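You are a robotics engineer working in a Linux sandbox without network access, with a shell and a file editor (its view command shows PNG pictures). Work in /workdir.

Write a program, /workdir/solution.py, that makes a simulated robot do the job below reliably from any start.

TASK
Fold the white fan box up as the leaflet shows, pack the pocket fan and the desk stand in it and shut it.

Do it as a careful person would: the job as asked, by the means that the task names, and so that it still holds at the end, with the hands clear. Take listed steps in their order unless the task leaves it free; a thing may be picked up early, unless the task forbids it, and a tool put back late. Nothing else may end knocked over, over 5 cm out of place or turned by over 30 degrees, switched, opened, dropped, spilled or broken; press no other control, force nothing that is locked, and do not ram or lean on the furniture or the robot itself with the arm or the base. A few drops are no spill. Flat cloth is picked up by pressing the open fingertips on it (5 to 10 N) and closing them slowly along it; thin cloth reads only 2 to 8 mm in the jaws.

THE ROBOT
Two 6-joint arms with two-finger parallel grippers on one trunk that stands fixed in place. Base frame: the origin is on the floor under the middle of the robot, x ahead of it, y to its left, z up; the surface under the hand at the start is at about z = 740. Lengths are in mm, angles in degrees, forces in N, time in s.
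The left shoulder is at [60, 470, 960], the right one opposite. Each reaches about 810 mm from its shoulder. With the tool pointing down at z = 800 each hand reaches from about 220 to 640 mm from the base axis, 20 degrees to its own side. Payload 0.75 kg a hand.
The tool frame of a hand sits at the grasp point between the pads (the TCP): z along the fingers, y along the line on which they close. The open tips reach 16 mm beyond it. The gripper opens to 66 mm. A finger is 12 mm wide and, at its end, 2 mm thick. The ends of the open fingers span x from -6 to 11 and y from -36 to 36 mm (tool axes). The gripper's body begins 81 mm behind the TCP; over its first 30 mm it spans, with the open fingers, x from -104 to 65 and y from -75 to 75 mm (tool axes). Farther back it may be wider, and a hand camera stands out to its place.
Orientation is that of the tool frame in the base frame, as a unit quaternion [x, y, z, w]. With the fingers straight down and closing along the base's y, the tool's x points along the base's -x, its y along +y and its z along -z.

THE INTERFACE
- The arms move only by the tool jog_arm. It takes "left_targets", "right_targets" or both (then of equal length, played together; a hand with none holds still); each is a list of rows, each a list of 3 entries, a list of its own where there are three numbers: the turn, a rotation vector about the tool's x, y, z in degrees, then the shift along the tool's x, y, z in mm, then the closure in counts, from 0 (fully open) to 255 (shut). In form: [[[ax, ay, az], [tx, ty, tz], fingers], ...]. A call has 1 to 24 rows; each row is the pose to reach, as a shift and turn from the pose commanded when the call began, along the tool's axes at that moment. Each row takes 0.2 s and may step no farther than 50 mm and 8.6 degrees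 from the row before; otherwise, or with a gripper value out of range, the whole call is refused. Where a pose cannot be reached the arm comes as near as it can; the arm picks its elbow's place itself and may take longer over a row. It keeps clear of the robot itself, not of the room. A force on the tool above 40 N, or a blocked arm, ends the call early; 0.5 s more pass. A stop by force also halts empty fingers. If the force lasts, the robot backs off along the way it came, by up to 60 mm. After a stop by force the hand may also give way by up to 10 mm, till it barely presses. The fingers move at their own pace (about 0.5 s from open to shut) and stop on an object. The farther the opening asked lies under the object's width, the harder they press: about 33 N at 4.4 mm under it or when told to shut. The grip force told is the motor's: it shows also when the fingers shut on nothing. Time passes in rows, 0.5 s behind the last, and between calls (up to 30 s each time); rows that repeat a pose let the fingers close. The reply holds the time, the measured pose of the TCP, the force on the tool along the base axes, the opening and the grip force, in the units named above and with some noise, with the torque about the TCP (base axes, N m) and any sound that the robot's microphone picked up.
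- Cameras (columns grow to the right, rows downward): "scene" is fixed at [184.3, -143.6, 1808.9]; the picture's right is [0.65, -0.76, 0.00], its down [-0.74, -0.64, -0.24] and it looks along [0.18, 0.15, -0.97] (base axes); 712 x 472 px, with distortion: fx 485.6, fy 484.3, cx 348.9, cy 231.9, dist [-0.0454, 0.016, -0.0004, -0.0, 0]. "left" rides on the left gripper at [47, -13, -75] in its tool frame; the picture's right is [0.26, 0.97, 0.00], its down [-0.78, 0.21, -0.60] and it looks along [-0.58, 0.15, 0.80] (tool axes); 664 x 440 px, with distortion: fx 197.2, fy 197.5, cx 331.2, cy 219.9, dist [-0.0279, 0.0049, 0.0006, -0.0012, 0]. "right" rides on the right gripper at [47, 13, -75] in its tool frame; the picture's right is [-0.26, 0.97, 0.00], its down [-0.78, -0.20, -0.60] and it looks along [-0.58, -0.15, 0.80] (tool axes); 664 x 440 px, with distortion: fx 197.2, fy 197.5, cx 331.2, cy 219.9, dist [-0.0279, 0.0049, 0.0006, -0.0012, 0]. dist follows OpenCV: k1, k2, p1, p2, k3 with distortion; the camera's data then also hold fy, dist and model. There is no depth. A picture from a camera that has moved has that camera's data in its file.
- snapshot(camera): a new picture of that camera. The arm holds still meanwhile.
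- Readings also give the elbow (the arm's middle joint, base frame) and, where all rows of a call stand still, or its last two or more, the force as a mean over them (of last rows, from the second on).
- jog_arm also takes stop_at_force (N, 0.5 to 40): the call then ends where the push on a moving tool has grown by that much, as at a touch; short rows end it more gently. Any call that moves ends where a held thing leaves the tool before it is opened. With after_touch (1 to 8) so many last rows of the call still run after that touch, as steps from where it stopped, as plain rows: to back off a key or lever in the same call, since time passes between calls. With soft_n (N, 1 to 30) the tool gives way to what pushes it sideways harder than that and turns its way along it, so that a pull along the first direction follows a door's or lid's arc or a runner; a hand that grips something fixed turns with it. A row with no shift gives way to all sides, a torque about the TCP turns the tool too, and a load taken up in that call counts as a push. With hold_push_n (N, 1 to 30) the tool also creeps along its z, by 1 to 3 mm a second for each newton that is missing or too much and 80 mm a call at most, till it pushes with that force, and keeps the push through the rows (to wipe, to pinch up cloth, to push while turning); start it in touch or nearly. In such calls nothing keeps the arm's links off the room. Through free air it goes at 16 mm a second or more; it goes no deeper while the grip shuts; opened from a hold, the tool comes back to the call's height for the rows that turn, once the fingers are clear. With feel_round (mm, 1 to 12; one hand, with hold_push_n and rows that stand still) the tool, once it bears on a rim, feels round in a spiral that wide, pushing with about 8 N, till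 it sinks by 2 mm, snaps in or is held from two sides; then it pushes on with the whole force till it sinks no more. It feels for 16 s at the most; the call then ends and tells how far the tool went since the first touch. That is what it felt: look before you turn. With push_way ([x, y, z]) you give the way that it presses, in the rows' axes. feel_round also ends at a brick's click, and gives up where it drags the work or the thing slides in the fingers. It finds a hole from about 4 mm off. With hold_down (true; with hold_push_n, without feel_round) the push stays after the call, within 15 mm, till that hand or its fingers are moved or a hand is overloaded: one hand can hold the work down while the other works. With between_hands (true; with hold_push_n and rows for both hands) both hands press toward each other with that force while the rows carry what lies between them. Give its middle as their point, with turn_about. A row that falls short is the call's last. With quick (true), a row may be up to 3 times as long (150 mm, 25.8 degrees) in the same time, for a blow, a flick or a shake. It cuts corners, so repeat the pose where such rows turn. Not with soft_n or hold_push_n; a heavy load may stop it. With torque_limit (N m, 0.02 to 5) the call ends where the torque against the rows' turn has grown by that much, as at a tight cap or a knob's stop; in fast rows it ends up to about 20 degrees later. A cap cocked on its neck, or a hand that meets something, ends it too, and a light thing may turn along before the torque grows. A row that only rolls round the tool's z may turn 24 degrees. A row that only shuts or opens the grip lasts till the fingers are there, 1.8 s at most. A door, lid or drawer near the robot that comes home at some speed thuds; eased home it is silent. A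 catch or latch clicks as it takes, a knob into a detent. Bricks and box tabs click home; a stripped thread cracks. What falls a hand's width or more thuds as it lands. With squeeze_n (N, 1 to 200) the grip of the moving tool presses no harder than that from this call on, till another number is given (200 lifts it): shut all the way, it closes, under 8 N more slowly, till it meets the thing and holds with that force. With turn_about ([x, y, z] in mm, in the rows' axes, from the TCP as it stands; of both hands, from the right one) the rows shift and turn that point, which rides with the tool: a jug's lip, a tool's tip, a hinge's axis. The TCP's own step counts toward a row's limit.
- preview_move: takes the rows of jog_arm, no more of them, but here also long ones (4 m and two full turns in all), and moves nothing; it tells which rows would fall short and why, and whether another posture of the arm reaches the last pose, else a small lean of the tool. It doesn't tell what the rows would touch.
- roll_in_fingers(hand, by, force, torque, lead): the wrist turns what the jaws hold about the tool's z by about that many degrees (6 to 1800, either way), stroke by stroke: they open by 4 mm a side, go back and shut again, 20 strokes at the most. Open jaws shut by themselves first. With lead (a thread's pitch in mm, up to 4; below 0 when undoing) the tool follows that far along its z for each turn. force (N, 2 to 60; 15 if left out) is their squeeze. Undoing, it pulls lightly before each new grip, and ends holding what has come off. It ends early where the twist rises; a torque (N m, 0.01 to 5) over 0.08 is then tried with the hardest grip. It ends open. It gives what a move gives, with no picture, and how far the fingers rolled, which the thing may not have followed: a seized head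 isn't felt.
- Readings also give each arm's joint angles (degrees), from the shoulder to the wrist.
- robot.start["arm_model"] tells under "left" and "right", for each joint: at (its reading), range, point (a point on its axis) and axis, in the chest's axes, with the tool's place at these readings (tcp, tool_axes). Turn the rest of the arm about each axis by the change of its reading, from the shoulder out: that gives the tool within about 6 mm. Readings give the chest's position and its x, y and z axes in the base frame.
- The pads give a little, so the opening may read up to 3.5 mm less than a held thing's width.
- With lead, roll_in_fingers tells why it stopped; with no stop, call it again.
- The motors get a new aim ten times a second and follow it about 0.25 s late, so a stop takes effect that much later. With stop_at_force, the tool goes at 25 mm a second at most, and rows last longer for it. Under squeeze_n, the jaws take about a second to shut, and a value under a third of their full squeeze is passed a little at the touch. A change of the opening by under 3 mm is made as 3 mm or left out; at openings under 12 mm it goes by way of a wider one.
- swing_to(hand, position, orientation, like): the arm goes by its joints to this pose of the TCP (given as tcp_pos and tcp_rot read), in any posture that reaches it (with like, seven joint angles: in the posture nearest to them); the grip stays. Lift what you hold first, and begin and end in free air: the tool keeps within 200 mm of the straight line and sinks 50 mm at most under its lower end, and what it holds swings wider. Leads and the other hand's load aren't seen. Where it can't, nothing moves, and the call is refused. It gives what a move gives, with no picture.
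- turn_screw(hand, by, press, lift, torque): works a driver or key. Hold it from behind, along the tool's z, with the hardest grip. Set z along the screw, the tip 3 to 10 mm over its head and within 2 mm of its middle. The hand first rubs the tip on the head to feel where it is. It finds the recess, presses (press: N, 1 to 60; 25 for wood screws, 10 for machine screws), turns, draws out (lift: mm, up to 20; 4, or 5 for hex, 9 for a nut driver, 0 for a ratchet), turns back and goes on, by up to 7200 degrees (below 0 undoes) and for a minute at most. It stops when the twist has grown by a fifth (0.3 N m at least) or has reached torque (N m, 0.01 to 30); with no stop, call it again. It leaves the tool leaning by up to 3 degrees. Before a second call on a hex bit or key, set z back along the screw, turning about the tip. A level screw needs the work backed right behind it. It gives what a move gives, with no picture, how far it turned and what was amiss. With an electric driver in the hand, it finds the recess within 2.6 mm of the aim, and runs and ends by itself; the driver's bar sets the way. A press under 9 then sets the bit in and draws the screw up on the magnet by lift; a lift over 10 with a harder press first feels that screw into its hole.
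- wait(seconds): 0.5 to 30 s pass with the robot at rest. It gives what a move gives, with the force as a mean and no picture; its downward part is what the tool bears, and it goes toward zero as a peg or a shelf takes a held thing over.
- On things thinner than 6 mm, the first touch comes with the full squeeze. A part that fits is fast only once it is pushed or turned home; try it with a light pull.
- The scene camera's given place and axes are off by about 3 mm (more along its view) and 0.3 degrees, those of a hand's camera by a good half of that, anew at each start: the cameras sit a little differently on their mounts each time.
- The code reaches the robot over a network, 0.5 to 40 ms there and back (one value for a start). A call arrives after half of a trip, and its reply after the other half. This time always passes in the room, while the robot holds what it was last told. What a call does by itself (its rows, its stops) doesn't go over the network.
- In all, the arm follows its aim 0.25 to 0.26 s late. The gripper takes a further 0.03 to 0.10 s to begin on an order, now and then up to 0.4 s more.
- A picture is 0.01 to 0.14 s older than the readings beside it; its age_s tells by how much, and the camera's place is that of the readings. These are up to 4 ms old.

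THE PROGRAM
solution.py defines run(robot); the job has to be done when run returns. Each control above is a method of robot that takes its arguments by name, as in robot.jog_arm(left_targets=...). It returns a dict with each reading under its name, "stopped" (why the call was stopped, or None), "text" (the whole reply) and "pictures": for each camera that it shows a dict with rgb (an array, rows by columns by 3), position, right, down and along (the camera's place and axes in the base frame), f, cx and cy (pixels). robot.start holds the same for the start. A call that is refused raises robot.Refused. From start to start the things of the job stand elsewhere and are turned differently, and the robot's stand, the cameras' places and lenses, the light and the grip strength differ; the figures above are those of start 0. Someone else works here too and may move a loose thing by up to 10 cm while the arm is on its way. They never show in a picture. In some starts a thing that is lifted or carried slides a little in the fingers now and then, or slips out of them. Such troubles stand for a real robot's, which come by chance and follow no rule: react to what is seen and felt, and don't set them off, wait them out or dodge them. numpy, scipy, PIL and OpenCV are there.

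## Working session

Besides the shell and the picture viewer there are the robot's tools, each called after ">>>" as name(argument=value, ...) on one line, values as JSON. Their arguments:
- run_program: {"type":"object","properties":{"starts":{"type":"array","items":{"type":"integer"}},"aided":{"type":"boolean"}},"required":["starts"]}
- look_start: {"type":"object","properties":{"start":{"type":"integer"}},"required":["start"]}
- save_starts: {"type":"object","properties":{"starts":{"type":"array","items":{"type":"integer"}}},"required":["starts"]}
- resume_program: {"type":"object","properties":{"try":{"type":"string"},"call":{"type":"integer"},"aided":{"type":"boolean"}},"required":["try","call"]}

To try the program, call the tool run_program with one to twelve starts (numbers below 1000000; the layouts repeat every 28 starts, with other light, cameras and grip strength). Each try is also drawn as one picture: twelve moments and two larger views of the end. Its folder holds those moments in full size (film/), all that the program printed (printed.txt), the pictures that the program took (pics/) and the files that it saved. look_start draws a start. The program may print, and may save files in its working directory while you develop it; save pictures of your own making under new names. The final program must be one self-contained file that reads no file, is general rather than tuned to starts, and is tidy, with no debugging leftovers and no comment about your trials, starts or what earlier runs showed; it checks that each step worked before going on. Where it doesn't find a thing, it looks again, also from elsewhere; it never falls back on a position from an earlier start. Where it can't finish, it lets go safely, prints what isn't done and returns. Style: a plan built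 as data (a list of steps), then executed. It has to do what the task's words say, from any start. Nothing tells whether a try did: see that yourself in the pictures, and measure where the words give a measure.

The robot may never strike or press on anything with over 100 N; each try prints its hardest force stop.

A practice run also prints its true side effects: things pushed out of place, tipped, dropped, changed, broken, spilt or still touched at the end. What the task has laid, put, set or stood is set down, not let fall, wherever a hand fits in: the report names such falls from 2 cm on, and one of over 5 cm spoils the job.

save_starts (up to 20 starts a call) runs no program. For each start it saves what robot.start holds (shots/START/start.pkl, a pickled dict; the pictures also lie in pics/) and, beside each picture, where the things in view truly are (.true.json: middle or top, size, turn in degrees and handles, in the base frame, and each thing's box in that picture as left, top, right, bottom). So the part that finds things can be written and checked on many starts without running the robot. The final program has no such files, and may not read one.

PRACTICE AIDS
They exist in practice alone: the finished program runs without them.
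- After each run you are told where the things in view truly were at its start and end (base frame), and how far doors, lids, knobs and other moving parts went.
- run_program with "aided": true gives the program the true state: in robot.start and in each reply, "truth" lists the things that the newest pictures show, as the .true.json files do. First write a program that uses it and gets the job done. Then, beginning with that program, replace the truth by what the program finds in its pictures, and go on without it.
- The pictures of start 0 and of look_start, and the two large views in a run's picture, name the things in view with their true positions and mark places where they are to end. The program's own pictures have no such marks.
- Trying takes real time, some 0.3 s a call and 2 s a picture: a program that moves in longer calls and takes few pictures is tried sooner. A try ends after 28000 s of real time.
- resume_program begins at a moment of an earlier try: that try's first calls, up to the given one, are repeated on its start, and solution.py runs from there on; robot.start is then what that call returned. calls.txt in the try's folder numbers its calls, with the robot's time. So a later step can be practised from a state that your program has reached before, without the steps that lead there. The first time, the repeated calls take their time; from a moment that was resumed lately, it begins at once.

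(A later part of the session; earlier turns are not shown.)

```bash
cd /workdir; cat src/p3*.py; cat dev/go; cat dev/s; ls dev; ls runs | tail -12
```

```text
# ---------------------------------------------------------------- pictures

def camera_pose(picture):
    axes = np.array([picture['right'], picture['down'], picture['along']]).T
    return pose(picture['position'], Rotation.from_matrix(axes).as_matrix())


def sample(image, pixels, order=1):
    return map_coordinates(image, [pixels[..., 1], pixels[..., 0]], order=order, mode='nearest')


def colour_cast(picture):
    """The colour of the brightest things in a picture, which are white ones as a rule."""
    pixels = picture['rgb'][::3, ::3].reshape(-1, 3) + 8.
    low, high = np.percentile(pixels[:, 2], [93, 98])
    white = np.median(pixels[(pixels[:, 2] >= low) & (pixels[:, 2] <= high)], 0)
    return white / white[1]


class View:
    """A picture with the pose of its camera, its colours and the rims of the white faces in it."""

    def __init__(self, camera, picture, eye, cast):
        self.camera, self.picture, self.eye, self.focal = camera, picture, eye, picture['f']
        image = cv2.GaussianBlur(((picture['rgb'] + 8.) / cast).astype(np.float32), (0, 0), .8)
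        red, green, blue = cv2.split(image)
        warmth = np.log(red / blue)
        wood = green[(np.abs(warmth - .42) < .1) & (green > 50)]
        light = green / (np.median(wood) if len(wood) > 1000 else 115)
        purple = np.clip(8 * np.minimum(np.log(blue / green) - .06, np.log(red / green) + .02), 0, 1) * (light > .25)
        grille = cv2.getStructuringElement(cv2.MORPH_ELLIPSE, (5, 5) if camera == 'scene' else (13, 13))
        purple = cv2.morphologyEx(purple.astype(np.float32), cv2.MORPH_CLOSE, grille)
        self.dark = (light < .55) | ((light < .72) & (warmth < .15))
        self.colours = {'purple': purple, 'not purple': (1 - purple) * ~self.dark,
                        'white': np.clip((.3 - warmth) * 5, 0, 1) * (light > .9) * (1 - purple),
                        'wood': np.clip((warmth - .1) * 5, 0, 1) * (light > .3)}
        self.find_edges(red, blue, warmth, light)

    def find_edges(self, red, blue, warmth, light):
        slope = np.dstack([cv2.Sobel(blue, cv2.CV_32F, 1, 0), cv2.Sobel(blue, cv2.CV_32F, 0, 1)]) / 8
        steepness = np.linalg.norm(slope, axis=2)
        rows, columns = np.nonzero((steepness > 4) & (light > .45))
        pixels, normals = np.c_[columns, rows].astype(float), -normed(slope[rows, columns])
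        before, here, after = (sample(steepness, pixels + d * normals) for d in (-1, 0, 1))
        crest = (here >= before) & (here > after)
        pixels += normals * (.5 * (before - after) / np.minimum(before - 2 * here + after, -1e-6))[:, None]
        pixels, normals = pixels[crest], normals[crest]

        def beside(image, d):
            return sample(image, pixels + d * normals)

        white = (np.abs(beside(warmth, -2) - .08) < .2) & (beside(light, -2) > .7)
        brown = (beside(warmth, 1.3) > beside(warmth, -2) + .04) & (beside(red, 1.3) > .25 * beside(red, -2))
        table = (beside(warmth, 3.5) > beside(warmth, -3) + .15) & (beside(blue, -3) > 1.25 * beside(blue, 3.5))
        edges = np.c_[pixels, normals]
        self.edges, self.trees = {False: edges[white & brown], True: edges[white & brown & table]}, {}

    def project(self, points):
        """Pixels of points in the camera's frame."""
        p = self.picture
        x, y = (points[..., i] / np.maximum(points[..., 2], 1e-3) for i in (0, 1))
        k1, k2, p1, p2, k3 = p['dist']
        r = np.minimum(x * x + y * y, 6)
        s = 1 + r * (k1 + r * (k2 + r * k3))
        return np.stack([p['f'] * (x * s + 2 * p1 * x * y + p2 * (r + 2 * x * x)) + p['cx'],
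                         p['fy'] * (y * s + p1 * (r + 2 * y * y) + 2 * p2 * x * y) + p['cy']], -1)

    def cells(self, points):
        """Rows and columns of points in the camera's frame, and whether the picture holds them."""
        pixels = np.round(np.clip(self.project(points), -1, 9999)).astype(int)
        height, width = self.dark.shape
        shown = (points[..., 2] > 10) & (pixels >= 4).all(-1) & (pixels < (width - 4, height - 4)).all(-1)
        return pixels[..., 1] * shown, pixels[..., 0] * shown, shown

    def match(self, eye, frames, reach, panels=np.full(len(BLANK.names), True)):
        """Pairs the card's rims with the nearest like edges; eye is the camera's pose in the box frame."""
        points, across, panel, bare = BLANK.white_rims(frames, eye[:3, 3], self.focal, panels)
        local = apply(inv(eye), points)
        rows, columns, shown = self.cells(local)
        coarse = reach > 6
        keep = shown & ~self.dark[rows, columns] & (bare | (not coarse))
        points, across, panel, local = points[keep], across[keep] @ eye[:3, :3], panel[keep], local[keep]
        pixels = self.project(local)
        along = normed(self.project(local + np.cross(across, normed(local))) - pixels)
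        normals = np.c_[along[:, 1], -along[:, 0]]
        normals *= np.sign((normals * (self.project(local + across) - pixels)).sum(1))[:, None]
        edges = np.r_[self.edges[coarse], [[-1e4, 0, 0, 0]]]
        if reach not in self.trees:
            self.trees[reach] = cKDTree(edges * (1, 1, 1.5 * reach, 1.5 * reach))
        distance, nearest = self.trees[reach].query(np.c_[pixels, 1.5 * reach * normals])
        miss = ((pixels - edges[nearest, :2]) * normals).sum(1)
        found = distance < 1.3 * reach
        return points, local, panel, normals, np.where(found, miss, 0), found


Fit = namedtuple('Fit', 'box folds eyes knowledge sought found share')


def fit_card(views, box, folds, box_doubt, fold_doubt, eye_doubt, reaches=(12, 7, 4, 4, 2.5, 2.5)):
    """Fits the box's place, its folds and a small error of each camera to the edges in the views.

    The doubts are standard deviations about the values given.
    """
    hinges = BLANK.hinges
    doubt = np.r_[box_doubt, [fold_doubt.get(name, 1e-3) for name in hinges], np.concatenate(eye_doubt)]
    x, shared = np.zeros(len(doubt)), 3 + len(hinges)

    def state():
        return (box @ level(*x[:3], z=0), {name: folds[name] + d for name, d in zip(hinges, x[3:])},
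                [view.eye @ twist(d) for view, d in zip(views, x[shared:].reshape(-1, 6))])

    for reach in np.repeat(reaches, 2):
        now, angles, eyes = state()
        frames = BLANK.frames(angles)
        axes = np.array([F[:3, :3] @ np.r_[BLANK.panels[name].axis, 0] for name, F in zip(hinges, frames[1:])])
        pivots = np.array([apply(F, np.r_[BLANK.panels[name].point, HALF]) for name, F in zip(hinges, frames[1:])])
        knowledge, pull, found_all = np.zeros((len(x), len(x))), x / doubt ** 2, []
        for i, (view, eye) in enumerate(zip(views, eyes)):
            eye = inv(now) @ eye
            points, local, panel, normals, miss, found = view.match(eye, frames, reach)
            sideways = np.c_[normals, -(normals * local[:, :2]).sum(1) / local[:, 2]] * view.focal / local[:, 2:]
            slope = sideways @ eye[:3, :3].T
            J = np.zeros((len(points), len(x)))
            J[:, :3] = np.c_[slope[:, :2], np.radians(np.cross(points, slope)[:, 2])]
            swings = np.cross(axes, points[:, None] - pivots)
            J[:, 3:shared] = np.radians((swings * slope[:, None]).sum(2)) * BLANK.carried[panel]
            J[:, shared + 6 * i:shared + 6 * i + 6] = -np.c_[sideways, np.radians(np.cross(local, sideways))]
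            weight = found / (1 + (4 * miss / reach) ** 2) * min(1, (4 / reach) ** 2)
            knowledge += J.T @ (J * weight[:, None])
            pull += J.T @ (weight * miss)
            found_all.append(found)
        x -= np.linalg.solve(knowledge + np.diag(doubt ** -2), pull)
    found = np.concatenate(found_all)
    return Fit(*state(), knowledge, len(found), found.sum(), found.sum() / max(len(found), 1))


def read_card(views, box, folds, bounds, fixed=()):
    """The box's place and folds; the hinges in bounds are tried at all angles up to their bound."""
    changed = list(bounds)
    eye_doubt = [(1.5, 1.5, 2, .15, .15, .15) if view.camera == 'scene' else (.7, .7, .7, .15, .15, .15) for view in views]
    fold_doubt = {name: 3 for name in BLANK.hinges if (folds[name] or name in changed) and name not in fixed}
    fit = fit_card(views, box, folds, (10, 10, 4), fold_doubt, eye_doubt)
    if not changed:
        return fit

    def agreement(angles, hinge, others):
        """How well the panels on a hinge show, less those on the other hinges."""
        own = np.array([BLANK.hangs_on(name, hinge) and not any(BLANK.hangs_on(name, other) for other in others)
                        for name in BLANK.names])
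        frames, total = BLANK.frames(angles), -sum(abs(angles[name] - folds[name]) for name in changed) / 12
        for view, eye in zip(views, fit.eyes):
            miss, found = view.match(inv(fit.box) @ eye, frames, 2.5, own)[4:]
            total += (found * np.exp(-(miss / 1.6) ** 2 / 2) - .3).sum()
        return total

    def likely(angles, hinge):
        trials = [{**angles, hinge: angle} for angle in span(-40 if hinge in EARS else 0, bounds[hinge], 2)]
        scores = np.array([agreement(trial, hinge, changed[changed.index(hinge) + 1:]) for trial in trials])
        return [trials[k] for k in np.argsort(-scores) if scores[k] == scores[max(k - 3, 0):k + 4].max()]

    readings = likely(fit.folds, changed[0])[:3]
    for hinge in changed[1:]:
        readings = [likely(angles, hinge)[0] for angles in readings]
    best = max(readings, key=lambda angles: agreement(angles, changed[0], []))
    return fit_card(views, fit.box, best, (5, 5, 2), fold_doubt, eye_doubt, (4, 4, 2.5, 2.5))


def search(views, colours, inside, around, places):
    """The place (x, y, yaw) where the inside points show the first colour and those around the second."""
    points, best = np.r_[inside, around], (-np.inf, None)
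    for yaw in np.unique(places[:, 2]):
        here = places[places[:, 2] == yaw]
        turned = apply(level(0, 0, yaw), points)
        for chunk in np.array_split(here, 1 + len(here) * len(points) // 100000):
            has, lacks = np.zeros((2, len(chunk), len(points)))
            for view in views:
                rows, columns, shown = view.cells(apply(inv(view.eye), turned + chunk[:, None] * (1, 1, 0)))
                has += view.colours[colours[0]][rows, columns] * shown
                lacks += view.colours[colours[1]][rows, columns] * shown
            evidence = (has - lacks) / np.maximum(has + lacks, 1)
            parts = np.array([evidence[:, :len(inside)].mean(1), -evidence[:, len(inside):].mean(1)])
            score = .5 * (parts.min(0) + parts.mean(0))
            if score.max() > best[0]:
                best = score.max(), chunk[score.argmax()]
    return best


def search_box(views, folds):
    places = grid(span(220, 580, 14), span(-260, 260, 14), span(-60, 60, 6))
    return level(*search(views, ('white', 'wood'), *BLANK.footprint(folds), places)[1])


def find_thing(views, name, places):
    """The place of the fan or the stand, and how well it shows (1 at best)."""
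    thing = THINGS[name]

    def ring(grow, heights):
        return np.array([(x, y, z) for x, y in thing.outline(grow) for z in heights])

    score, place = search(views, thing.colours, ring(-6, [thing.height]), ring(14, [thing.height / 2]), places)
    heights = (2, thing.height - 2)
    for step in (3, 1):
        shifts = span(-3, 3, 1) * step
        near = place + grid(shifts, shifts, shifts if len(thing.turns) > 1 else [0])
        place = search(views, thing.colours, ring(-1 - step, heights), ring(1 + step, heights), near)[1]
    return score, place


FINGER_OUTLINE = np.array([[13.3, 13.8, -10], [8.35, .55, 16.95], [-1.5, .1, 15.75], [-10.85, 2.65, -10]])


def fit_mount(views, mount):
    """Corrects a hand camera's place on its gripper by the outline of the open fingers in its pictures."""
    grey = cv2.GaussianBlur(np.mean([view.picture['rgb'].mean(2) for view in views], 0), (0, 0), .7)
    points, ways = [], []
    for sign in (1, -1):
        corners = (FINGER_OUTLINE + (0, 33, 0)) * (1, sign, 1)
        for a, b, margin, count in zip(corners, corners[1:], (.06, .22, .06), (12, 5, 12)):
            points += [a + t * (b - a) for t in np.linspace(margin, 1 - margin, count)]
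            ways += [sign * (b - a)] * count

    def pixels_at(shift, ahead=0):
        return views[0].project(apply(inv(pose(shift) @ mount), np.array(points) + ahead * np.array(ways)))

    shift = np.zeros(3)
    for reach in (9, 4, 2.5):
        pixels, steps = pixels_at(shift), span(-reach, reach, .25)
        along = normed(pixels_at(shift, .01) - pixels)
        normals = np.c_[-along[:, 1], along[:, 0]]
        rise = np.gradient(sample(grey, pixels[:, None] + steps[:, None] * normals[:, None], 3), axis=1)
        edges, clear = pixels + steps[rise.argmax(1), None] * normals, rise.max(1) > 1.2
        shift = least_squares(lambda s: np.r_[((pixels_at(s) - edges) * normals).sum(1)[clear] / .3, s / 2],
                              shift, loss='cauchy').x
    return pose(shift) @ mount


#!/bin/bash
# dev/go ARGS : thin solution; prints the call number for resume
cd /workdir
printf "import sys; sys.path.insert(0,'/workdir/dev')\nimport harness\ndef run(robot): harness.main(robot, $1)\n" > solution.py
python3 - "$1" <<'P'
import sys,glob,pickle
sys.path.insert(0,'/workdir/dev')
a=eval('dict('+sys.argv[1]+')')
import newlib;newlib.load()
if a.get('resume'):
    for r in a['resume'].split():
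        for f in sorted(glob.glob(f"/workdir/runs/{r}*/state{a['first']}.pkl")):print(f.split('/')[-2],pickle.load(open(f,'rb'))['n'])
P
#!/bin/bash
# dev/s RUN : one line per run + troubles + repeated steps
cd /workdir
for d in runs/$1*; do python3 - $d <<'P'
import sys,re
L=open(sys.argv[1]+'/out.txt').read().split('\n');o=[];step=None;n=0;starts=[]
for l in L:
    m=re.match(r'(\d+) == (\d+)',l)
    if m:starts.append((int(m[2]),int(m[1])));step=m[2]
    if '!!' in l or ('>> ' in l and 'heard' in l and 'click' not in l):o.append(f'   [{step}] '+l[:170])
print('##',sys.argv[1][5:],'DONE' if any('== DONE' in l for l in L) else 'FAIL',' '.join(f'{k}@{n}' for k,n in starts))
last=None
for x in o[:int(12)]:print(x)
P
done
__pycache__
blank_top.npy
cal2.py
cal3.py
cal4.py
chains.pkl
cmdfit.py
core.py
corner_variant.py
dry.py
dry2.py
ev.py
exp12.py
exp13.py
f
fing.py
go
harness.py
jl.py
leaf.py
lg.py
lib.py
look.py
maps.py
mont.py
newlib.py
o
ops.py
s
show.py
src_085
src_089
src_093
src_098
sub.py
v
vis.py
w
101_start8
101_start9
102_start6
103_start6
104_start11
104_start13
104_start15
104_start17
104_start18
104_start19
104_start20
104_start23
```

```bash
cd /workdir; for r in 104_start11 104_start23 104_start17 104_start18 104_start19 104_start20 104_start13 104_start15; do echo == $r; grep -E "find|take|>>" runs/$r/out.txt | tail -24 | cut -c1-130; done | head -190
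```

```text
== 104_start11
564 !! trouble take:436 the fan does not stay in one place
574 . take:432 l:1.2,109.7,168.5 e-0.3,-0.4,-1.5 w66 p0,0,0 F-5,5,0 | 400,29,742,11
576 find fan 1 0.76 367,432,294 true 369,431,-66
577 . take:432 l:35.7,424.0,113.5 e-2.4,-0.6,-2.5 w66 p0,0,0 F0,0,2 | 400,29,742,11
579 find fan 1 0.93 367,431,294 true 369,431,-66
581 find fan 1 0.75 367,433,294 true 369,431,-66
583 find fan 1 0.77 366,433,293 true 369,431,-66
584 . take:438 l:49.2,391.0,30.8 e-1.2,0.8,-1.2 w66 p0,0,0 F3,-0,3 | 400,29,742,11
585 . take:439 l:51.0,389.4,32.3 e0.6,-0.7,0.3 w66 p0,0,0 F2,0,-4 | 400,29,742,11
586 . take:439 l:49.3,390.7,30.9 e-1.0,0.5,-1.1 w66 p0,0,0 F-4,1,2 | 400,29,742,11
587 . take:439 l:50.4,390.3,32.6 e0.0,0.2,0.6 w66 p0,0,0 F2,-1,-5 | 400,29,742,11
588 . take:440 l:49.1,390.6,5.9 e-1.3,0.5,-0.1 w66 p0,0,0 F1,1,3 | 400,29,742,11
589 . take:441 l:49.4,390.9,5.4 e-1.0,0.8,-0.6 w29 p0,0,0 F-2,0,4 | 400,29,742,11
600 find fan 3 0.81 389,10,-3 true 390,9,-1
605 . take:432 r:-1.5,-107.5,174.6 e-1.4,2.7,4.6 w66 p0,0,0 F-3,-1,0 | 400,29,741,11
607 find stand 1 1.00 322,-314,0 true 326,-314,-51
609 find stand 1 1.00 323,-315,0 true 326,-314,-51
611 find stand 1 1.00 322,-316,0 true 326,-314,-51
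612 . take:438 r:-145.2,-326.0,30.2 e-4.2,-1.8,-1.8 w66 p0,0,0 F1,1,1 | 400,29,741,11
613 . take:439 r:-139.9,-324.9,32.4 e1.1,-0.7,0.4 w66 p0,0,0 F-3,-2,3 | 400,29,741,11
614 . take:439 r:-140.2,-324.8,32.4 e0.8,-0.5,0.4 w66 p0,0,0 F2,1,-0 | 400,29,741,11
615 . take:439 r:-141.6,-324.0,32.4 e-0.6,0.3,0.4 w66 p0,0,0 F-1,2,-1 | 400,29,741,11
616 . take:440 r:-140.1,-323.8,6.7 e0.9,0.4,0.7 w66 p0,0,0 F-4,-1,4 | 400,29,741,11
617 . take:441 r:-135.5,-325.1,7.2 e5.5,-0.9,1.2 w44 p0,0,0 F-1,0,3 | 400,29,741,11 stand@[ 330 -316  749]-51
== 104_start23
576 . take:438 l:162.5,449.7,35.1 e1.1,-0.1,3.1 w66 p0,0,0 F-6,1,2 | 393,27,742,10
577 . take:439 l:160.7,449.6,32.1 e-0.8,-0.2,0.1 w66 p0,0,0 F2,-0,4 | 393,27,742,10
578 . take:440 l:160.3,449.5,6.5 e-1.1,-0.4,0.5 w66 p0,0,0 F1,-1,4 | 393,27,742,10
579 . take:441 l:159.6,450.8,5.3 e-1.9,1.0,-0.7 w29 p0,0,0 F2,0,4 | 393,27,742,10
591 find fan 3 0.76 374,7,-3 true 369,5,-2
596 . take:432 r:1.1,-110.0,171.5 e0.9,0.1,1.5 w66 p0,0,0 F-5,-3,-1 | 393,27,742,10
598 find stand 1 1.00 254,-334,0 true 254,-334,-101
600 find stand 1 1.00 254,-335,0 true 254,-334,-101
601 >> right hand out of reach, approached as far as the arm can: row 2 (row 2: the arm would meet the robot's body; short by 19.0
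611 . take:432 r:-0.3,-108.3,170.1 e-0.4,1.6,0.1 w66 p0,0,0 F-7,-4,0 | 393,27,742,10
613 find stand 1 1.00 254,-335,0 true 254,-334,-101
615 find stand 1 0.99 255,-335,0 true 254,-334,-101
616 >> right hand out of reach, approached as far as the arm can: row 2 (row 2: the arm would meet the robot's body; short by 19.0
617 >> right hand out of reach, approached as far as the arm can: row 1 (row 1: the arm would meet the robot's body; short by 4.0 
628 . take:432 r:0.3,-105.4,172.1 e0.1,4.7,2.1 w66 p0,0,0 F-6,-3,-0 | 393,27,742,10
630 find stand 1 1.00 254,-335,0 true 254,-334,-101
632 find stand 1 1.00 255,-335,0 true 254,-334,-101
633 >> right hand out of reach, approached as far as the arm can: row 2 (row 2: the arm would meet the robot's body; short by 17.0
643 . take:432 r:1.8,-107.5,168.8 e2.1,2.4,-1.2 w66 p0,0,0 F-6,-3,-0 | 393,27,742,10
645 find stand 1 1.00 254,-335,0 true 254,-334,-101
647 find stand 1 1.00 255,-335,0 true 254,-334,-101
648 >> right hand out of reach, approached as far as the arm can: row 2 (row 2: the arm would meet the robot's body; short by 21.0
649 >> right hand out of reach, approached as far as the arm can: row 1 (row 1: the arm would meet the robot's body; short by 5.0 
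651 >> right hand out of reach, approached as far as the arm can: row 1 (row 1: the arm would meet the robot's body; short by 4.0 
== 104_start17
32 find fan 2 0.79 366,429,4 true 363,432,5
35 find stand 2 1.00 280,-332,0 true 279,-333,45
408 >> heard: click, click
570 . take:432 l:-0.2,113.9,171.0 e0.2,-1.1,1.0 w66 p0,0,0 F-3,4,-1 | 398,29,742,11
572 find fan 1 0.97 367,430,5 true 363,432,5
574 find fan 1 0.87 366,429,6 true 363,432,5
576 find fan 1 0.68 372,431,4 true 363,432,5
577 . take:438 l:54.1,401.6,32.5 e-1.6,-0.5,0.5 w66 p0,0,0 F-5,0,2 | 398,29,742,11
578 . take:439 l:56.6,402.4,32.4 e1.0,0.2,0.4 w66 p0,0,0 F-4,1,1 | 398,29,742,11
579 . take:439 l:55.7,403.5,31.0 e-0.0,1.4,-1.0 w66 p0,0,0 F5,-2,-2 | 398,29,742,11
580 . take:439 l:56.5,402.1,35.0 e0.9,-0.1,3.0 w66 p0,0,0 F4,-1,-4 | 398,29,742,11
581 . take:440 l:53.7,401.9,4.9 e-2.0,-0.2,-1.1 w66 p0,0,0 F-0,1,3 | 398,29,742,11
582 . take:441 l:53.4,401.0,4.1 e-2.3,-1.1,-1.9 w29 p0,0,0 F1,-0,6 | 398,29,742,11
593 find fan 3 0.82 387,8,-5 true 382,6,-2
598 . take:432 r:-0.0,-109.3,169.5 e-0.6,0.8,-0.5 w66 p0,0,0 F-9,-5,-1 | 398,29,741,11
600 find stand 1 1.00 281,-333,0 true 279,-333,45
602 find stand 1 1.00 281,-334,0 true 279,-333,45
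604 find stand 1 1.00 279,-335,0 true 279,-333,45
605 . take:438 r:-186.4,-333.8,30.7 e-0.6,-0.3,-1.4 w66 p0,0,0 F1,1,0 | 398,29,741,11
606 . take:439 r:-186.9,-333.2,33.6 e-1.2,0.3,1.6 w66 p0,0,0 F4,1,-3 | 398,29,741,11
607 . take:439 r:-186.8,-333.9,31.4 e-1.1,-0.4,-0.6 w66 p0,0,0 F-3,-1,2 | 398,29,741,11
608 . take:439 r:-185.9,-334.9,31.9 e-0.1,-1.4,-0.1 w66 p0,0,0 F2,-2,-2 | 398,29,741,11
609 . take:440 r:-187.8,-333.7,5.7 e-2.1,-0.2,-0.3 w66 p0,0,0 F-5,-1,4 | 398,29,741,11
610 . take:441 r:-186.2,-333.8,5.5 e-0.4,-0.3,-0.5 w45 p0,0,0 F-3,-1,-0 | 398,29,741,11
== 104_start18
614 find fan 1 0.80 362,386,12 true 364,386,12
616 find fan 1 0.68 374,386,15 true 364,386,12
617 . take:432 l:31.9,360.1,117.1 e3.1,-0.1,7.1 w66 p0,0,0 F-0,0,-5 | 405,27,742,10
619 find fan 1 0.85 361,386,13 true 364,386,12
620 . take:432 l:-1.8,353.2,125.1 e2.4,-1.4,9.1 w66 p0,0,0 F6,-3,-2 | 405,27,742,10
622 find fan 1 0.97 361,386,12 true 364,386,12
624 find fan 1 0.88 365,387,12 true 364,386,12
626 find fan 1 0.53 361,385,11 true 364,386,12
627 . take:438 l:27.9,359.9,30.8 e0.2,0.7,-1.2 w66 p0,0,0 F2,-1,3 | 405,27,742,10
628 . take:439 l:29.6,357.8,37.3 e1.9,-1.3,5.3 w66 p0,0,0 F4,-2,-5 | 405,27,742,10
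629 . take:439 l:27.9,359.2,32.7 e0.2,0.0,0.7 w66 p0,0,0 F-1,-0,3 | 405,27,742,10
630 . take:440 l:27.1,359.9,5.6 e-0.6,0.7,-0.4 w66 p0,0,0 F0,-0,3 | 405,27,742,10
631 . take:441 l:27.6,360.3,4.8 e-0.0,1.1,-1.2 w29 p0,0,0 F-0,-0,3 | 405,27,742,10
642 find fan 3 0.80 391,7,-2 true 393,7,-2
647 . take:432 r:1.8,-112.9,169.9 e1.9,-2.4,-0.1 w64 p0,0,0 F-8,-4,-1 | 405,27,741,10
649 find stand 1 1.00 330,-390,0 true 333,-388,-30
651 find stand 1 1.00 330,-391,0 true 333,-388,-30
653 find stand 1 1.00 329,-392,0 true 333,-388,-30
654 . take:438 r:-145.2,-400.8,32.7 e-1.2,-0.3,0.7 w64 p0,0,0 F1,0,1 | 405,27,741,10
655 . take:439 r:-144.9,-400.3,31.2 e-0.9,0.2,-0.8 w64 p0,0,0 F-5,1,3 | 405,27,741,10
656 . take:439 r:-141.4,-401.3,36.2 e2.6,-0.8,4.2 w64 p0,0,0 F5,-1,-4 | 405,27,741,10
657 . take:439 r:-143.6,-400.5,32.4 e0.4,0.1,0.4 w64 p0,0,0 F0,-0,2 | 405,27,741,10
658 . take:440 r:-145.0,-400.1,5.1 e-1.0,0.4,-0.9 w64 p0,0,0 F-4,0,3 | 405,27,741,10
659 . take:441 r:-143.2,-399.8,4.7 e0.9,0.8,-1.3 w44 p0,0,0 F-0,-1,1 | 405,27,741,10
== 104_start19
504 >> stopped in row 3 (right hand): the force on the tool passed its limit at 46 N (the readings are from after the stop); the c
594 . take:432 l:4.2,109.0,171.7 e1.9,-3.4,1.7 w66 p0,0,0 F-4,4,-1 | 403,19,742,10
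596 find fan 1 0.85 422,352,259 true 429,339,-102
598 find fan 1 0.68 423,349,259 true 429,339,-102
600 find fan 1 0.48 410,294,259 true 415,281,-102
604 find fan 2 0.84 404,273,258 true 411,263,-101
605 . take:432 l:-20.9,383.8,231.3 e1.1,-0.5,1.3 w66 p0,0,0 F5,-2,0 | 403,19,742,10
607 find fan 1 0.67 404,274,259 true 411,263,-101
609 find fan 1 0.70 405,273,259 true 411,263,-101
611 find fan 1 0.59 403,268,260 true 411,263,-101
612 . take:438 l:44.8,225.5,32.6 e3.0,-1.2,0.6 w66 p0,0,0 F-5,3,3 | 403,19,742,10
613 . take:439 l:43.2,225.3,32.2 e1.4,-1.3,0.2 w66 p0,0,0 F7,-4,-5 | 403,19,742,10
614 . take:439 l:41.6,226.4,32.3 e-0.2,-0.3,0.3 w66 p0,0,0 F6,-4,-3 | 403,19,742,10
615 . take:440 l:39.1,229.6,5.5 e-2.8,2.9,-0.5 w66 p0,0,0 F-2,1,3 | 403,19,742,10
616 . take:441 l:40.6,228.3,5.3 e-1.3,1.7,-0.7 w29 p0,0,0 F2,-0,4 | 403,19,742,10
627 find fan 3 0.83 387,7,-5 true 390,0,-5
632 . take:432 r:-1.4,-110.7,169.6 e-1.0,-0.2,-0.4 w66 p0,0,0 F-7,-3,-1 | 403,19,741,10
634 find stand 1 1.00 358,-407,0 true 354,-409,-20
636 find stand 1 1.00 358,-407,0 true 354,-409,-20
638 find stand 1 1.00 357,-408,0 true 354,-409,-20
639 . take:438 r:-122.2,-420.5,29.0 e-3.7,-0.7,-3.0 w66 p0,0,0 F1,0,1 | 403,19,741,10
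640 . take:439 r:-118.9,-419.5,32.8 e-0.5,0.3,0.8 w66 p0,0,0 F1,0,-5 | 403,19,741,10
641 . take:440 r:-119.2,-419.8,5.4 e-0.7,0.0,-0.6 w66 p0,0,0 F-3,1,3 | 403,19,741,10
642 . take:441 r:-117.3,-421.0,4.7 e1.1,-1.2,-1.3 w44 p0,0,0 F-0,0,1 | 403,19,741,10
== 104_start20
520 . take:432 l:2.5,112.8,170.4 e0.8,-0.8,0.4 w66 p0,0,0 F-3,3,0 | 394,27,742,11
522 find fan 1 0.93 533,391,306 true 526,389,-54
524 find fan 1 0.80 534,390,306 true 526,389,-54
526 find fan 1 0.77 538,380,307 true 526,389,-54
527 . take:432 l:203.7,321.0,110.6 e-0.2,1.0,0.6 w66 p0,0,0 F0,-0,-4 | 394,27,742,11
529 find fan 1 0.89 532,390,306 true 526,389,-54
530 . take:432 l:187.8,348.6,117.6 e1.5,-1.4,1.6 w66 p0,0,0 F9,-2,-2 | 394,27,742,11
532 find fan 1 0.96 533,390,306 true 526,389,-54
534 find fan 1 0.80 533,391,306 true 526,389,-54
536 find fan 1 0.77 533,390,305 true 526,389,-54
537 . take:438 l:206.1,321.0,34.2 e3.4,0.9,2.2 w66 p0,0,0 F-2,1,3 | 394,27,742,11
538 . take:439 l:202.6,320.9,31.6 e-0.1,0.7,-0.4 w66 p0,0,0 F-3,0,2 | 394,27,742,11
539 . take:440 l:201.5,320.7,6.0 e-1.3,0.6,-0.0 w66 p0,0,0 F1,0,2 | 394,27,742,11
540 . take:441 l:199.9,320.2,4.3 e-2.8,0.1,-1.7 w29 p0,0,0 F-5,1,4 | 394,27,742,11
551 find fan 3 0.86 393,8,-1 true 385,6,-1
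556 . take:432 r:-0.2,-110.1,170.1 e-0.0,0.3,0.1 w66 p0,0,0 F3,1,-2 | 394,27,742,11
558 find stand 1 1.00 452,-369,0 true 445,-369,-51
560 find stand 1 1.00 452,-368,0 true 445,-369,-51
562 find stand 1 1.00 452,-368,0 true 445,-369,-51
563 . take:438 r:-26.9,-397.7,31.3 e-1.5,0.8,-0.7 w66 p0,0,0 F-4,-1,3 | 394,27,742,11
564 . take:439 r:-27.1,-397.3,30.4 e-1.6,1.2,-1.6 w66 p0,0,0 F-4,1,3 | 394,27,742,11
565 . take:439 r:-25.8,-399.3,32.2 e-0.3,-0.8,0.2 w66 p0,0,0 F-0,1,-6 | 394,27,742,11
566 . take:440 r:-26.9,-398.8,5.1 e-1.5,-0.3,-0.9 w66 p0,0,0 F-5,-0,4 | 394,27,742,11
567 . take:441 r:-24.9,-399.3,5.3 e0.5,-0.8,-0.7 w44 p0,0,0 F-4,0,4 | 394,27,742,11
== 104_start13
50 . take:439 r:108.8,-329.4,32.2 e-0.2,0.5,0.2 w66 p0,0,0 F-1,-0,-0 | 311,88,741,2
51 . take:440 r:105.9,-332.4,4.2 e-3.1,-2.5,-1.8 w66 p0,0,0 F-1,1,4 | 311,88,741,2
52 . take:441 r:105.8,-331.9,4.0 e-3.2,-2.0,-2.0 w44 p0,0,0 F-1,-1,4 | 311,88,741,2
437 >> heard: click, click
773 . take:432 l:0.6,113.1,171.1 e0.0,-0.6,1.1 w66 p0,0,0 F-3,4,-0 | 402,32,742,11
775 find fan 1 0.93 387,381,178 true 387,384,178
777 find fan 1 0.78 390,381,178 true 387,384,178
779 find fan 1 0.65 390,380,178 true 387,384,178
780 . take:438 l:44.0,349.2,32.1 e2.0,-1.2,0.1 w66 p0,0,0 F-4,2,3 | 402,32,742,11
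781 . take:439 l:43.5,348.6,34.1 e1.5,-1.8,2.1 w66 p0,0,0 F5,-3,-5 | 402,32,742,11
782 . take:439 l:40.8,351.7,32.2 e-1.2,1.3,0.2 w66 p0,0,0 F-2,2,2 | 402,32,742,11
783 . take:439 l:42.7,349.3,31.6 e0.7,-1.1,-0.4 w66 p0,0,0 F-1,-0,2 | 402,32,742,11
784 . take:440 l:40.0,351.0,5.5 e-2.0,0.6,-0.5 w66 p0,0,0 F1,-1,4 | 402,32,742,11
785 . take:441 l:39.2,351.1,4.7 e-2.9,0.7,-1.3 w29 p0,0,0 F-1,0,5 | 402,32,742,11
796 find fan 3 0.81 421,15,-155 true 424,18,-156
801 . take:432 r:-0.6,-110.2,169.4 e-0.7,-0.0,-0.6 w66 p0,0,0 F-8,-4,-1 | 402,32,741,11
803 find stand 1 1.00 426,-388,0 true 430,-383,55
805 find stand 1 1.00 426,-389,0 true 430,-383,55
807 find stand 1 1.00 426,-389,0 true 430,-383,55
808 . take:438 r:-57.3,-414.8,29.9 e-1.4,-0.8,-2.1 w66 p0,0,0 F-3,-0,4 | 402,32,741,11
809 . take:439 r:-56.1,-413.0,32.2 e-0.3,1.0,0.2 w66 p0,0,0 F2,-1,-5 | 402,32,741,11
810 . take:439 r:-55.4,-413.2,31.9 e0.5,0.8,-0.1 w66 p0,0,0 F-4,1,2 | 402,32,741,11
811 . take:440 r:-57.5,-414.9,5.3 e-1.7,-1.0,-0.7 w66 p0,0,0 F0,-1,3 | 402,32,741,11
812 . take:441 r:-57.3,-415.4,5.3 e-1.4,-1.4,-0.7 w44 p0,0,0 F1,-0,6 | 402,32,741,11
== 104_start15
58 . take:439 l:81.4,364.3,31.4 e-0.8,-0.4,-0.6 w66 p0,0,0 F2,-1,-5 | 397,-40,741,-4
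59 . take:439 l:82.1,364.4,32.0 e-0.0,-0.3,0.0 w66 p0,0,0 F3,-1,-6 | 397,-40,741,-4
60 . take:440 l:80.1,366.6,4.3 e-2.1,1.9,-1.7 w66 p0,0,0 F1,-1,3 | 397,-40,741,-4
61 . take:441 l:79.7,366.9,3.1 e-2.5,2.1,-2.9 w29 p0,0,0 F-4,2,4 | 397,-40,741,-4
418 >> heard: click, click
563 . take:432 l:6.6,108.5,171.0 e1.9,-1.8,1.0 w66 p0,0,0 F-4,4,-1 | 393,29,742,10
565 find fan 1 0.98 477,393,209 true 472,396,-150
567 find fan 1 0.82 478,394,209 true 472,396,-150
569 find fan 1 0.67 479,393,210 true 472,396,-150
570 . take:438 l:129.9,341.6,32.8 e1.9,-0.9,0.8 w66 p0,0,0 F-6,2,2 | 393,29,742,10
571 . take:439 l:128.3,342.5,32.4 e0.2,-0.0,0.4 w66 p0,0,0 F7,-3,-5 | 393,29,742,10
572 . take:440 l:126.3,343.0,4.2 e-1.7,0.4,-1.8 w66 p0,0,0 F1,-1,2 | 393,29,742,10
573 . take:441 l:125.2,343.6,3.0 e-2.9,1.1,-3.0 w29 p0,0,0 F-3,1,3 | 393,29,742,10
584 find fan 3 0.71 420,14,-158 true 415,14,-159
```

```bash
cd /workdir; grep -E "find" runs/104_start11/out.txt | head -24 | cut -c1-100;  grep -E "find" runs/104_start23/out.txt | head -22 | cut -c1-100; grep -n "THINGS" -B12 -A6 src/p2_blank.py | tail -42; cat dev/harness.py
```

```text
0 == 0 find the blank, the fan and the stand
32 find fan 2 0.84 365,432,292 true 369,431,-66
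35 find stand 2 1.00 322,-314,0 true 326,-314,-51
540 find fan 1 0.95 367,432,294 true 369,431,-66
542 find fan 1 0.83 367,433,294 true 369,431,-66
544 find fan 1 0.76 368,424,296 true 369,431,-66
547 find fan 1 0.74 366,433,294 true 369,431,-66
550 find fan 1 0.96 367,431,294 true 369,431,-66
552 find fan 1 0.76 368,430,294 true 369,431,-66
554 find fan 1 0.55 372,418,293 true 369,431,-66
557 find fan 1 0.77 366,432,294 true 369,431,-66
560 find fan 1 0.96 367,432,294 true 369,431,-66
562 find fan 1 0.80 366,434,294 true 369,431,-66
564 find fan 1 0.77 367,424,297 true 369,431,-66
576 find fan 1 0.76 367,432,294 true 369,431,-66
579 find fan 1 0.93 367,431,294 true 369,431,-66
581 find fan 1 0.75 367,433,294 true 369,431,-66
583 find fan 1 0.77 366,433,293 true 369,431,-66
600 find fan 3 0.81 389,10,-3 true 390,9,-1
607 find stand 1 1.00 322,-314,0 true 326,-314,-51
609 find stand 1 1.00 323,-315,0 true 326,-314,-51
611 find stand 1 1.00 322,-316,0 true 326,-314,-51
0 == 0 find the blank, the fan and the stand
32 find fan 2 0.81 461,480,43 true 458,481,44
35 find stand 2 1.00 256,-333,0 true 254,-334,-101
532 find fan 1 0.96 461,479,44 true 458,481,44
534 find fan 1 0.80 461,479,44 true 458,481,44
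536 find fan 1 0.78 470,489,43 true 458,481,44
539 find fan 1 0.90 461,480,44 true 458,481,44
542 find fan 1 0.96 461,479,44 true 458,481,44
544 find fan 1 0.80 461,480,44 true 458,481,44
546 find fan 1 0.78 470,489,43 true 458,481,44
549 find fan 1 0.89 460,479,44 true 458,481,44
552 find fan 1 0.90 461,479,44 true 458,481,44
554 find fan 1 0.80 461,480,44 true 458,481,44
556 find fan 1 0.78 472,489,44 true 458,481,44
568 find fan 1 0.90 461,479,44 true 458,481,44
571 find fan 1 0.96 461,479,44 true 458,481,44
573 find fan 1 0.80 462,480,44 true 458,481,44
575 find fan 1 0.75 470,488,43 true 458,481,44
591 find fan 3 0.76 374,7,-3 true 369,5,-2
598 find stand 1 1.00 254,-334,0 true 254,-334,-101
600 find stand 1 1.00 254,-335,0 true 254,-334,-101
613 find stand 1 1.00 254,-335,0 true 254,-334,-101
122-
123-
124-def fan_outline(grow):
125-    handle = [(x, s * (15 + grow)) for x in span(8, 72, 16) for s in (1, -1)]
126-    return disc(-42, 38 + grow, span(45, 315, 30)) + handle + [(80 + grow, y) for y in (-8, 0, 8)]
127-
128-
129-def stand_outline(grow):
130-    return disc(0, 23 + grow, span(0, 340, 20))
131-
132-
133-Thing = namedtuple('Thing', 'colours outline height turns clear_score')
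134:THINGS = {'fan': Thing(('purple', 'not purple'), fan_outline, 22, span(0, 345, 15), .6),
135-          'stand': Thing(('white', 'wood'), stand_outline, 17, [0], .7)}
136-
137-
138-def outline_of(name, place):
139:    return apply(level(*place), [(x, y, 0) for x, y in THINGS[name].outline(0)])
140-
141-
"""Dev wrapper: runs src/p*.py with logging, saved states and pictures."""
import sys,os,traceback;sys.path.insert(0,'/workdir/dev')
from newlib import *
class Proxy:
    def __init__(s,robot,n=0):
        s.robot=robot;s.start=robot.start;s.Refused=robot.Refused;s.n=n;s.out=open('out.txt','a',buffering=1);s.job=None;s.truth={};s.seen={};s.log=[];s.tags=[]
        s.note(robot.start)
    def say(s,*a):print(s.n,*a,file=s.out)
    def note(s,r):
        for t in r.get('truth') or []:s.truth[t['name']]=t
    def __getattr__(s,k):
        def f(**a):
            try:r=getattr(s.robot,k)(**a)
            except s.Refused as e:s.say('!! refused',k,str(e)[:200]);raise
            s.n+=1;s.note(r);s.last=r
            for l in r['text'].split('\n'):
                if not l.startswith(('left_','right_','time','chest','left joints','right joints','taken','stops so')) and l.strip():s.say('>>',l[:200])
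            return r
        return f
    def tline(s):
        tr=list(s.truth.values());o=[];b=s.truth.get('white fan box')
        if not b:return ''
        o.append('| %d,%d,%d,%d'%(*b['centre'],truth_of(tr,'white fan box')[2])+(f" tilt{b['tilt']}" if b['tilt'] else ''))
        for n,a in truth_folds(tr).items():
            if abs(a-s.seen.get(n,0))>=1.5:o.append(f'{short(n)}={a:.0f}');s.seen[n]=a
        for n in('pocket fan','desk stand'):
            if n in s.truth:
                c=np.array(s.truth[n]['centre'])
                if np.abs(c-s.seen.get(n,0)).max()>3:o.append(f"{n.split()[1]}@{c.astype(int)}{s.truth[n]['yaw']:.0f}"+(f" tilt{s.truth[n]['tilt']}" if s.truth[n]['tilt'] else ''));s.seen[n]=c
        return ' '.join(o)
def instrument(m,P):
    f=lambda x,p=0:','.join(f'{v:.{p}f}' for v in x)
    def where():
        st=[x for x in traceback.extract_stack() if '/src/p' in x.filename and x.filename.split('/')[-1][1] in '567' and x.name not in('go','press','<lambda>','<listcomp>')]
        return f'{st[-1].name}:{st[-1].lineno}' if st else ''
    call=m.Hands.call
    def call2(s,control,**a):
        r=call(s,control,**a)
        if control!='snapshot':
            I=m.inv(s.box);hs=[h for h in m.HANDS if h+'_targets' in a or a.get('hand')==h]
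            P.say('.',where(),*[f"{h[0]}:{f((I@s.arms[h].tip())[:3,3],1)} e{f(-I[:3,:3]@s.arms[h].lag(),1)} w{s.arms[h].width:.0f} p{f(I[:3,:3]@s.arms[h].push)} F{f(I[:3,:3]@r[h+'_ft_force'])}" for h in hs],P.tline())
        return r
    m.Hands.call=call2
    snap=m.Job.snap
    def snap2(s,c):
        v=snap(s,c);p=dict(v.picture);p['rgb']=cv2.imencode('.png',p['rgb'])[1]
        os.makedirs('shots',exist_ok=True)
        pickle.dump(dict(n=P.n,cam=c,pic=p,eye=v.eye,cast=np.median(s.casts[c],0),box=s.box,folds=dict(s.folds),truth=list(P.truth.values()),where=where(),angles={h:a.angles for h,a in s.arms.items()},places=dict(s.places)),open(f'shots/{P.n:04d}.pkl','wb'))
        return v
    m.Job.snap=snap2
    def fits(name):
        g=getattr(m,name)
        def h(*a,**k):
            r=g(*a,**k);P.fit=r;return r
        setattr(m,name,h)
    fits('fit_card')
    def wrap(name):
        g=getattr(m.Job,name)
        def h(s,*a,**k):
            B=s.box
            try:return g(s,*a,**k)
            finally:
                tr=list(P.truth.values());tb=truth_of(tr,'white fan box');tf=truth_folds(tr);ch=list(a[0]) if name=='survey' and a else ['back','lid','flap'] if name=='watch' else []
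                P.say(name,a[0] if name!='survey' else '',f(m.place_of(s.box),1),'d',f(m.place_of(m.inv(B)@s.box),1),f'n{P.fit.found} s{P.fit.share:.2f}','err '+f(m.place_of(s.box)-tb,1) if tb is not None else '',
                      *([f"{short(n)}{'*'*(n in ch)}={v:.0f}"+(f'/{tf[n]:.0f}' if n in tf else '') for n,v in s.folds.items() if n in ch or abs(v-tf.get(n,v))>3] if name!='glance' else []))
        setattr(m.Job,name,h)
    wrap('survey');wrap('glance');wrap('watch')
    ft=m.find_thing
    def ft2(v,n,p):
        r=ft(v,n,p);t=truth_of(list(P.truth.values()),{'fan':'pocket fan','stand':'desk stand'}[n]);P.say('find',n,len(v),f'{r[0]:.2f}',f(r[1]),'' if t is None else 'true '+f(t));return r
    m.find_thing=ft2
    cal=m.Job.calibrate
    def cal2(s,x):
        r=cal(s,x);P.say('cal',r,*[f(a.offsets,1) for a in s.arms.values()]);return r
    m.Job.calibrate=cal2
    ti=m.Trouble.__init__
    def ti2(s,*a):
        ti(s,*a)
        if not any(x.name=='reaches' for x in traceback.extract_stack()):P.say('!! trouble',where(),*a)
    m.Trouble.__init__=ti2
def main(robot,resume=None,first=0,last=99,exp=None):
    m=load();n=0
    os.system('cat /workdir/src/p*.py > program.py')
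    if resume:
        here=os.path.basename(os.getcwd());k=here.split('_start')[-1] if '_start' in here else ''
        fs=[f for r in resume.split() for f in glob.glob(f'/workdir/runs/{r}*/state{first}.pkl')]
        sts=[pickle.load(open(f,'rb')) for f in fs]
        near=lambda st:sum(np.abs(st['job']['arms'][h].angles-np.array(robot.start[h+'_joint angles'])[m.JOINTS]).sum() for h in m.HANDS)
        st=min(sts,key=near);n=st['n'];assert near(st)<3,near(st)
    P=Proxy(robot,n);instrument(m,P)
    if resume:job=m.Job.__new__(m.Job);job.__dict__.update(st['job']);job.robot=P;job.__dict__.setdefault('seen',dict(job.folds));P.truth={**st['truth'],**P.truth}
    else:job=m.Job(P)
    def keep(k):pickle.dump(dict(n=P.n,truth=P.truth,job={a:b for a,b in job.__dict__.items() if a!='robot'}),open(f'state{k}.pkl','wb'))
    try:
        if exp:return exp(m,job,P)
        for k,step in list(enumerate(m.PLAN))[first:last+1]:
            keep(k);P.say(f'== {k} {step.what}');amiss=m.carry_out(job,step)
            if amiss:P.say('!! FAILED',amiss);break
        else:keep(k+1);P.say('== DONE')
        if last==99:m.let_go(job)
    except Exception:P.say('!! CRASH',traceback.format_exc()[-900:])
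```

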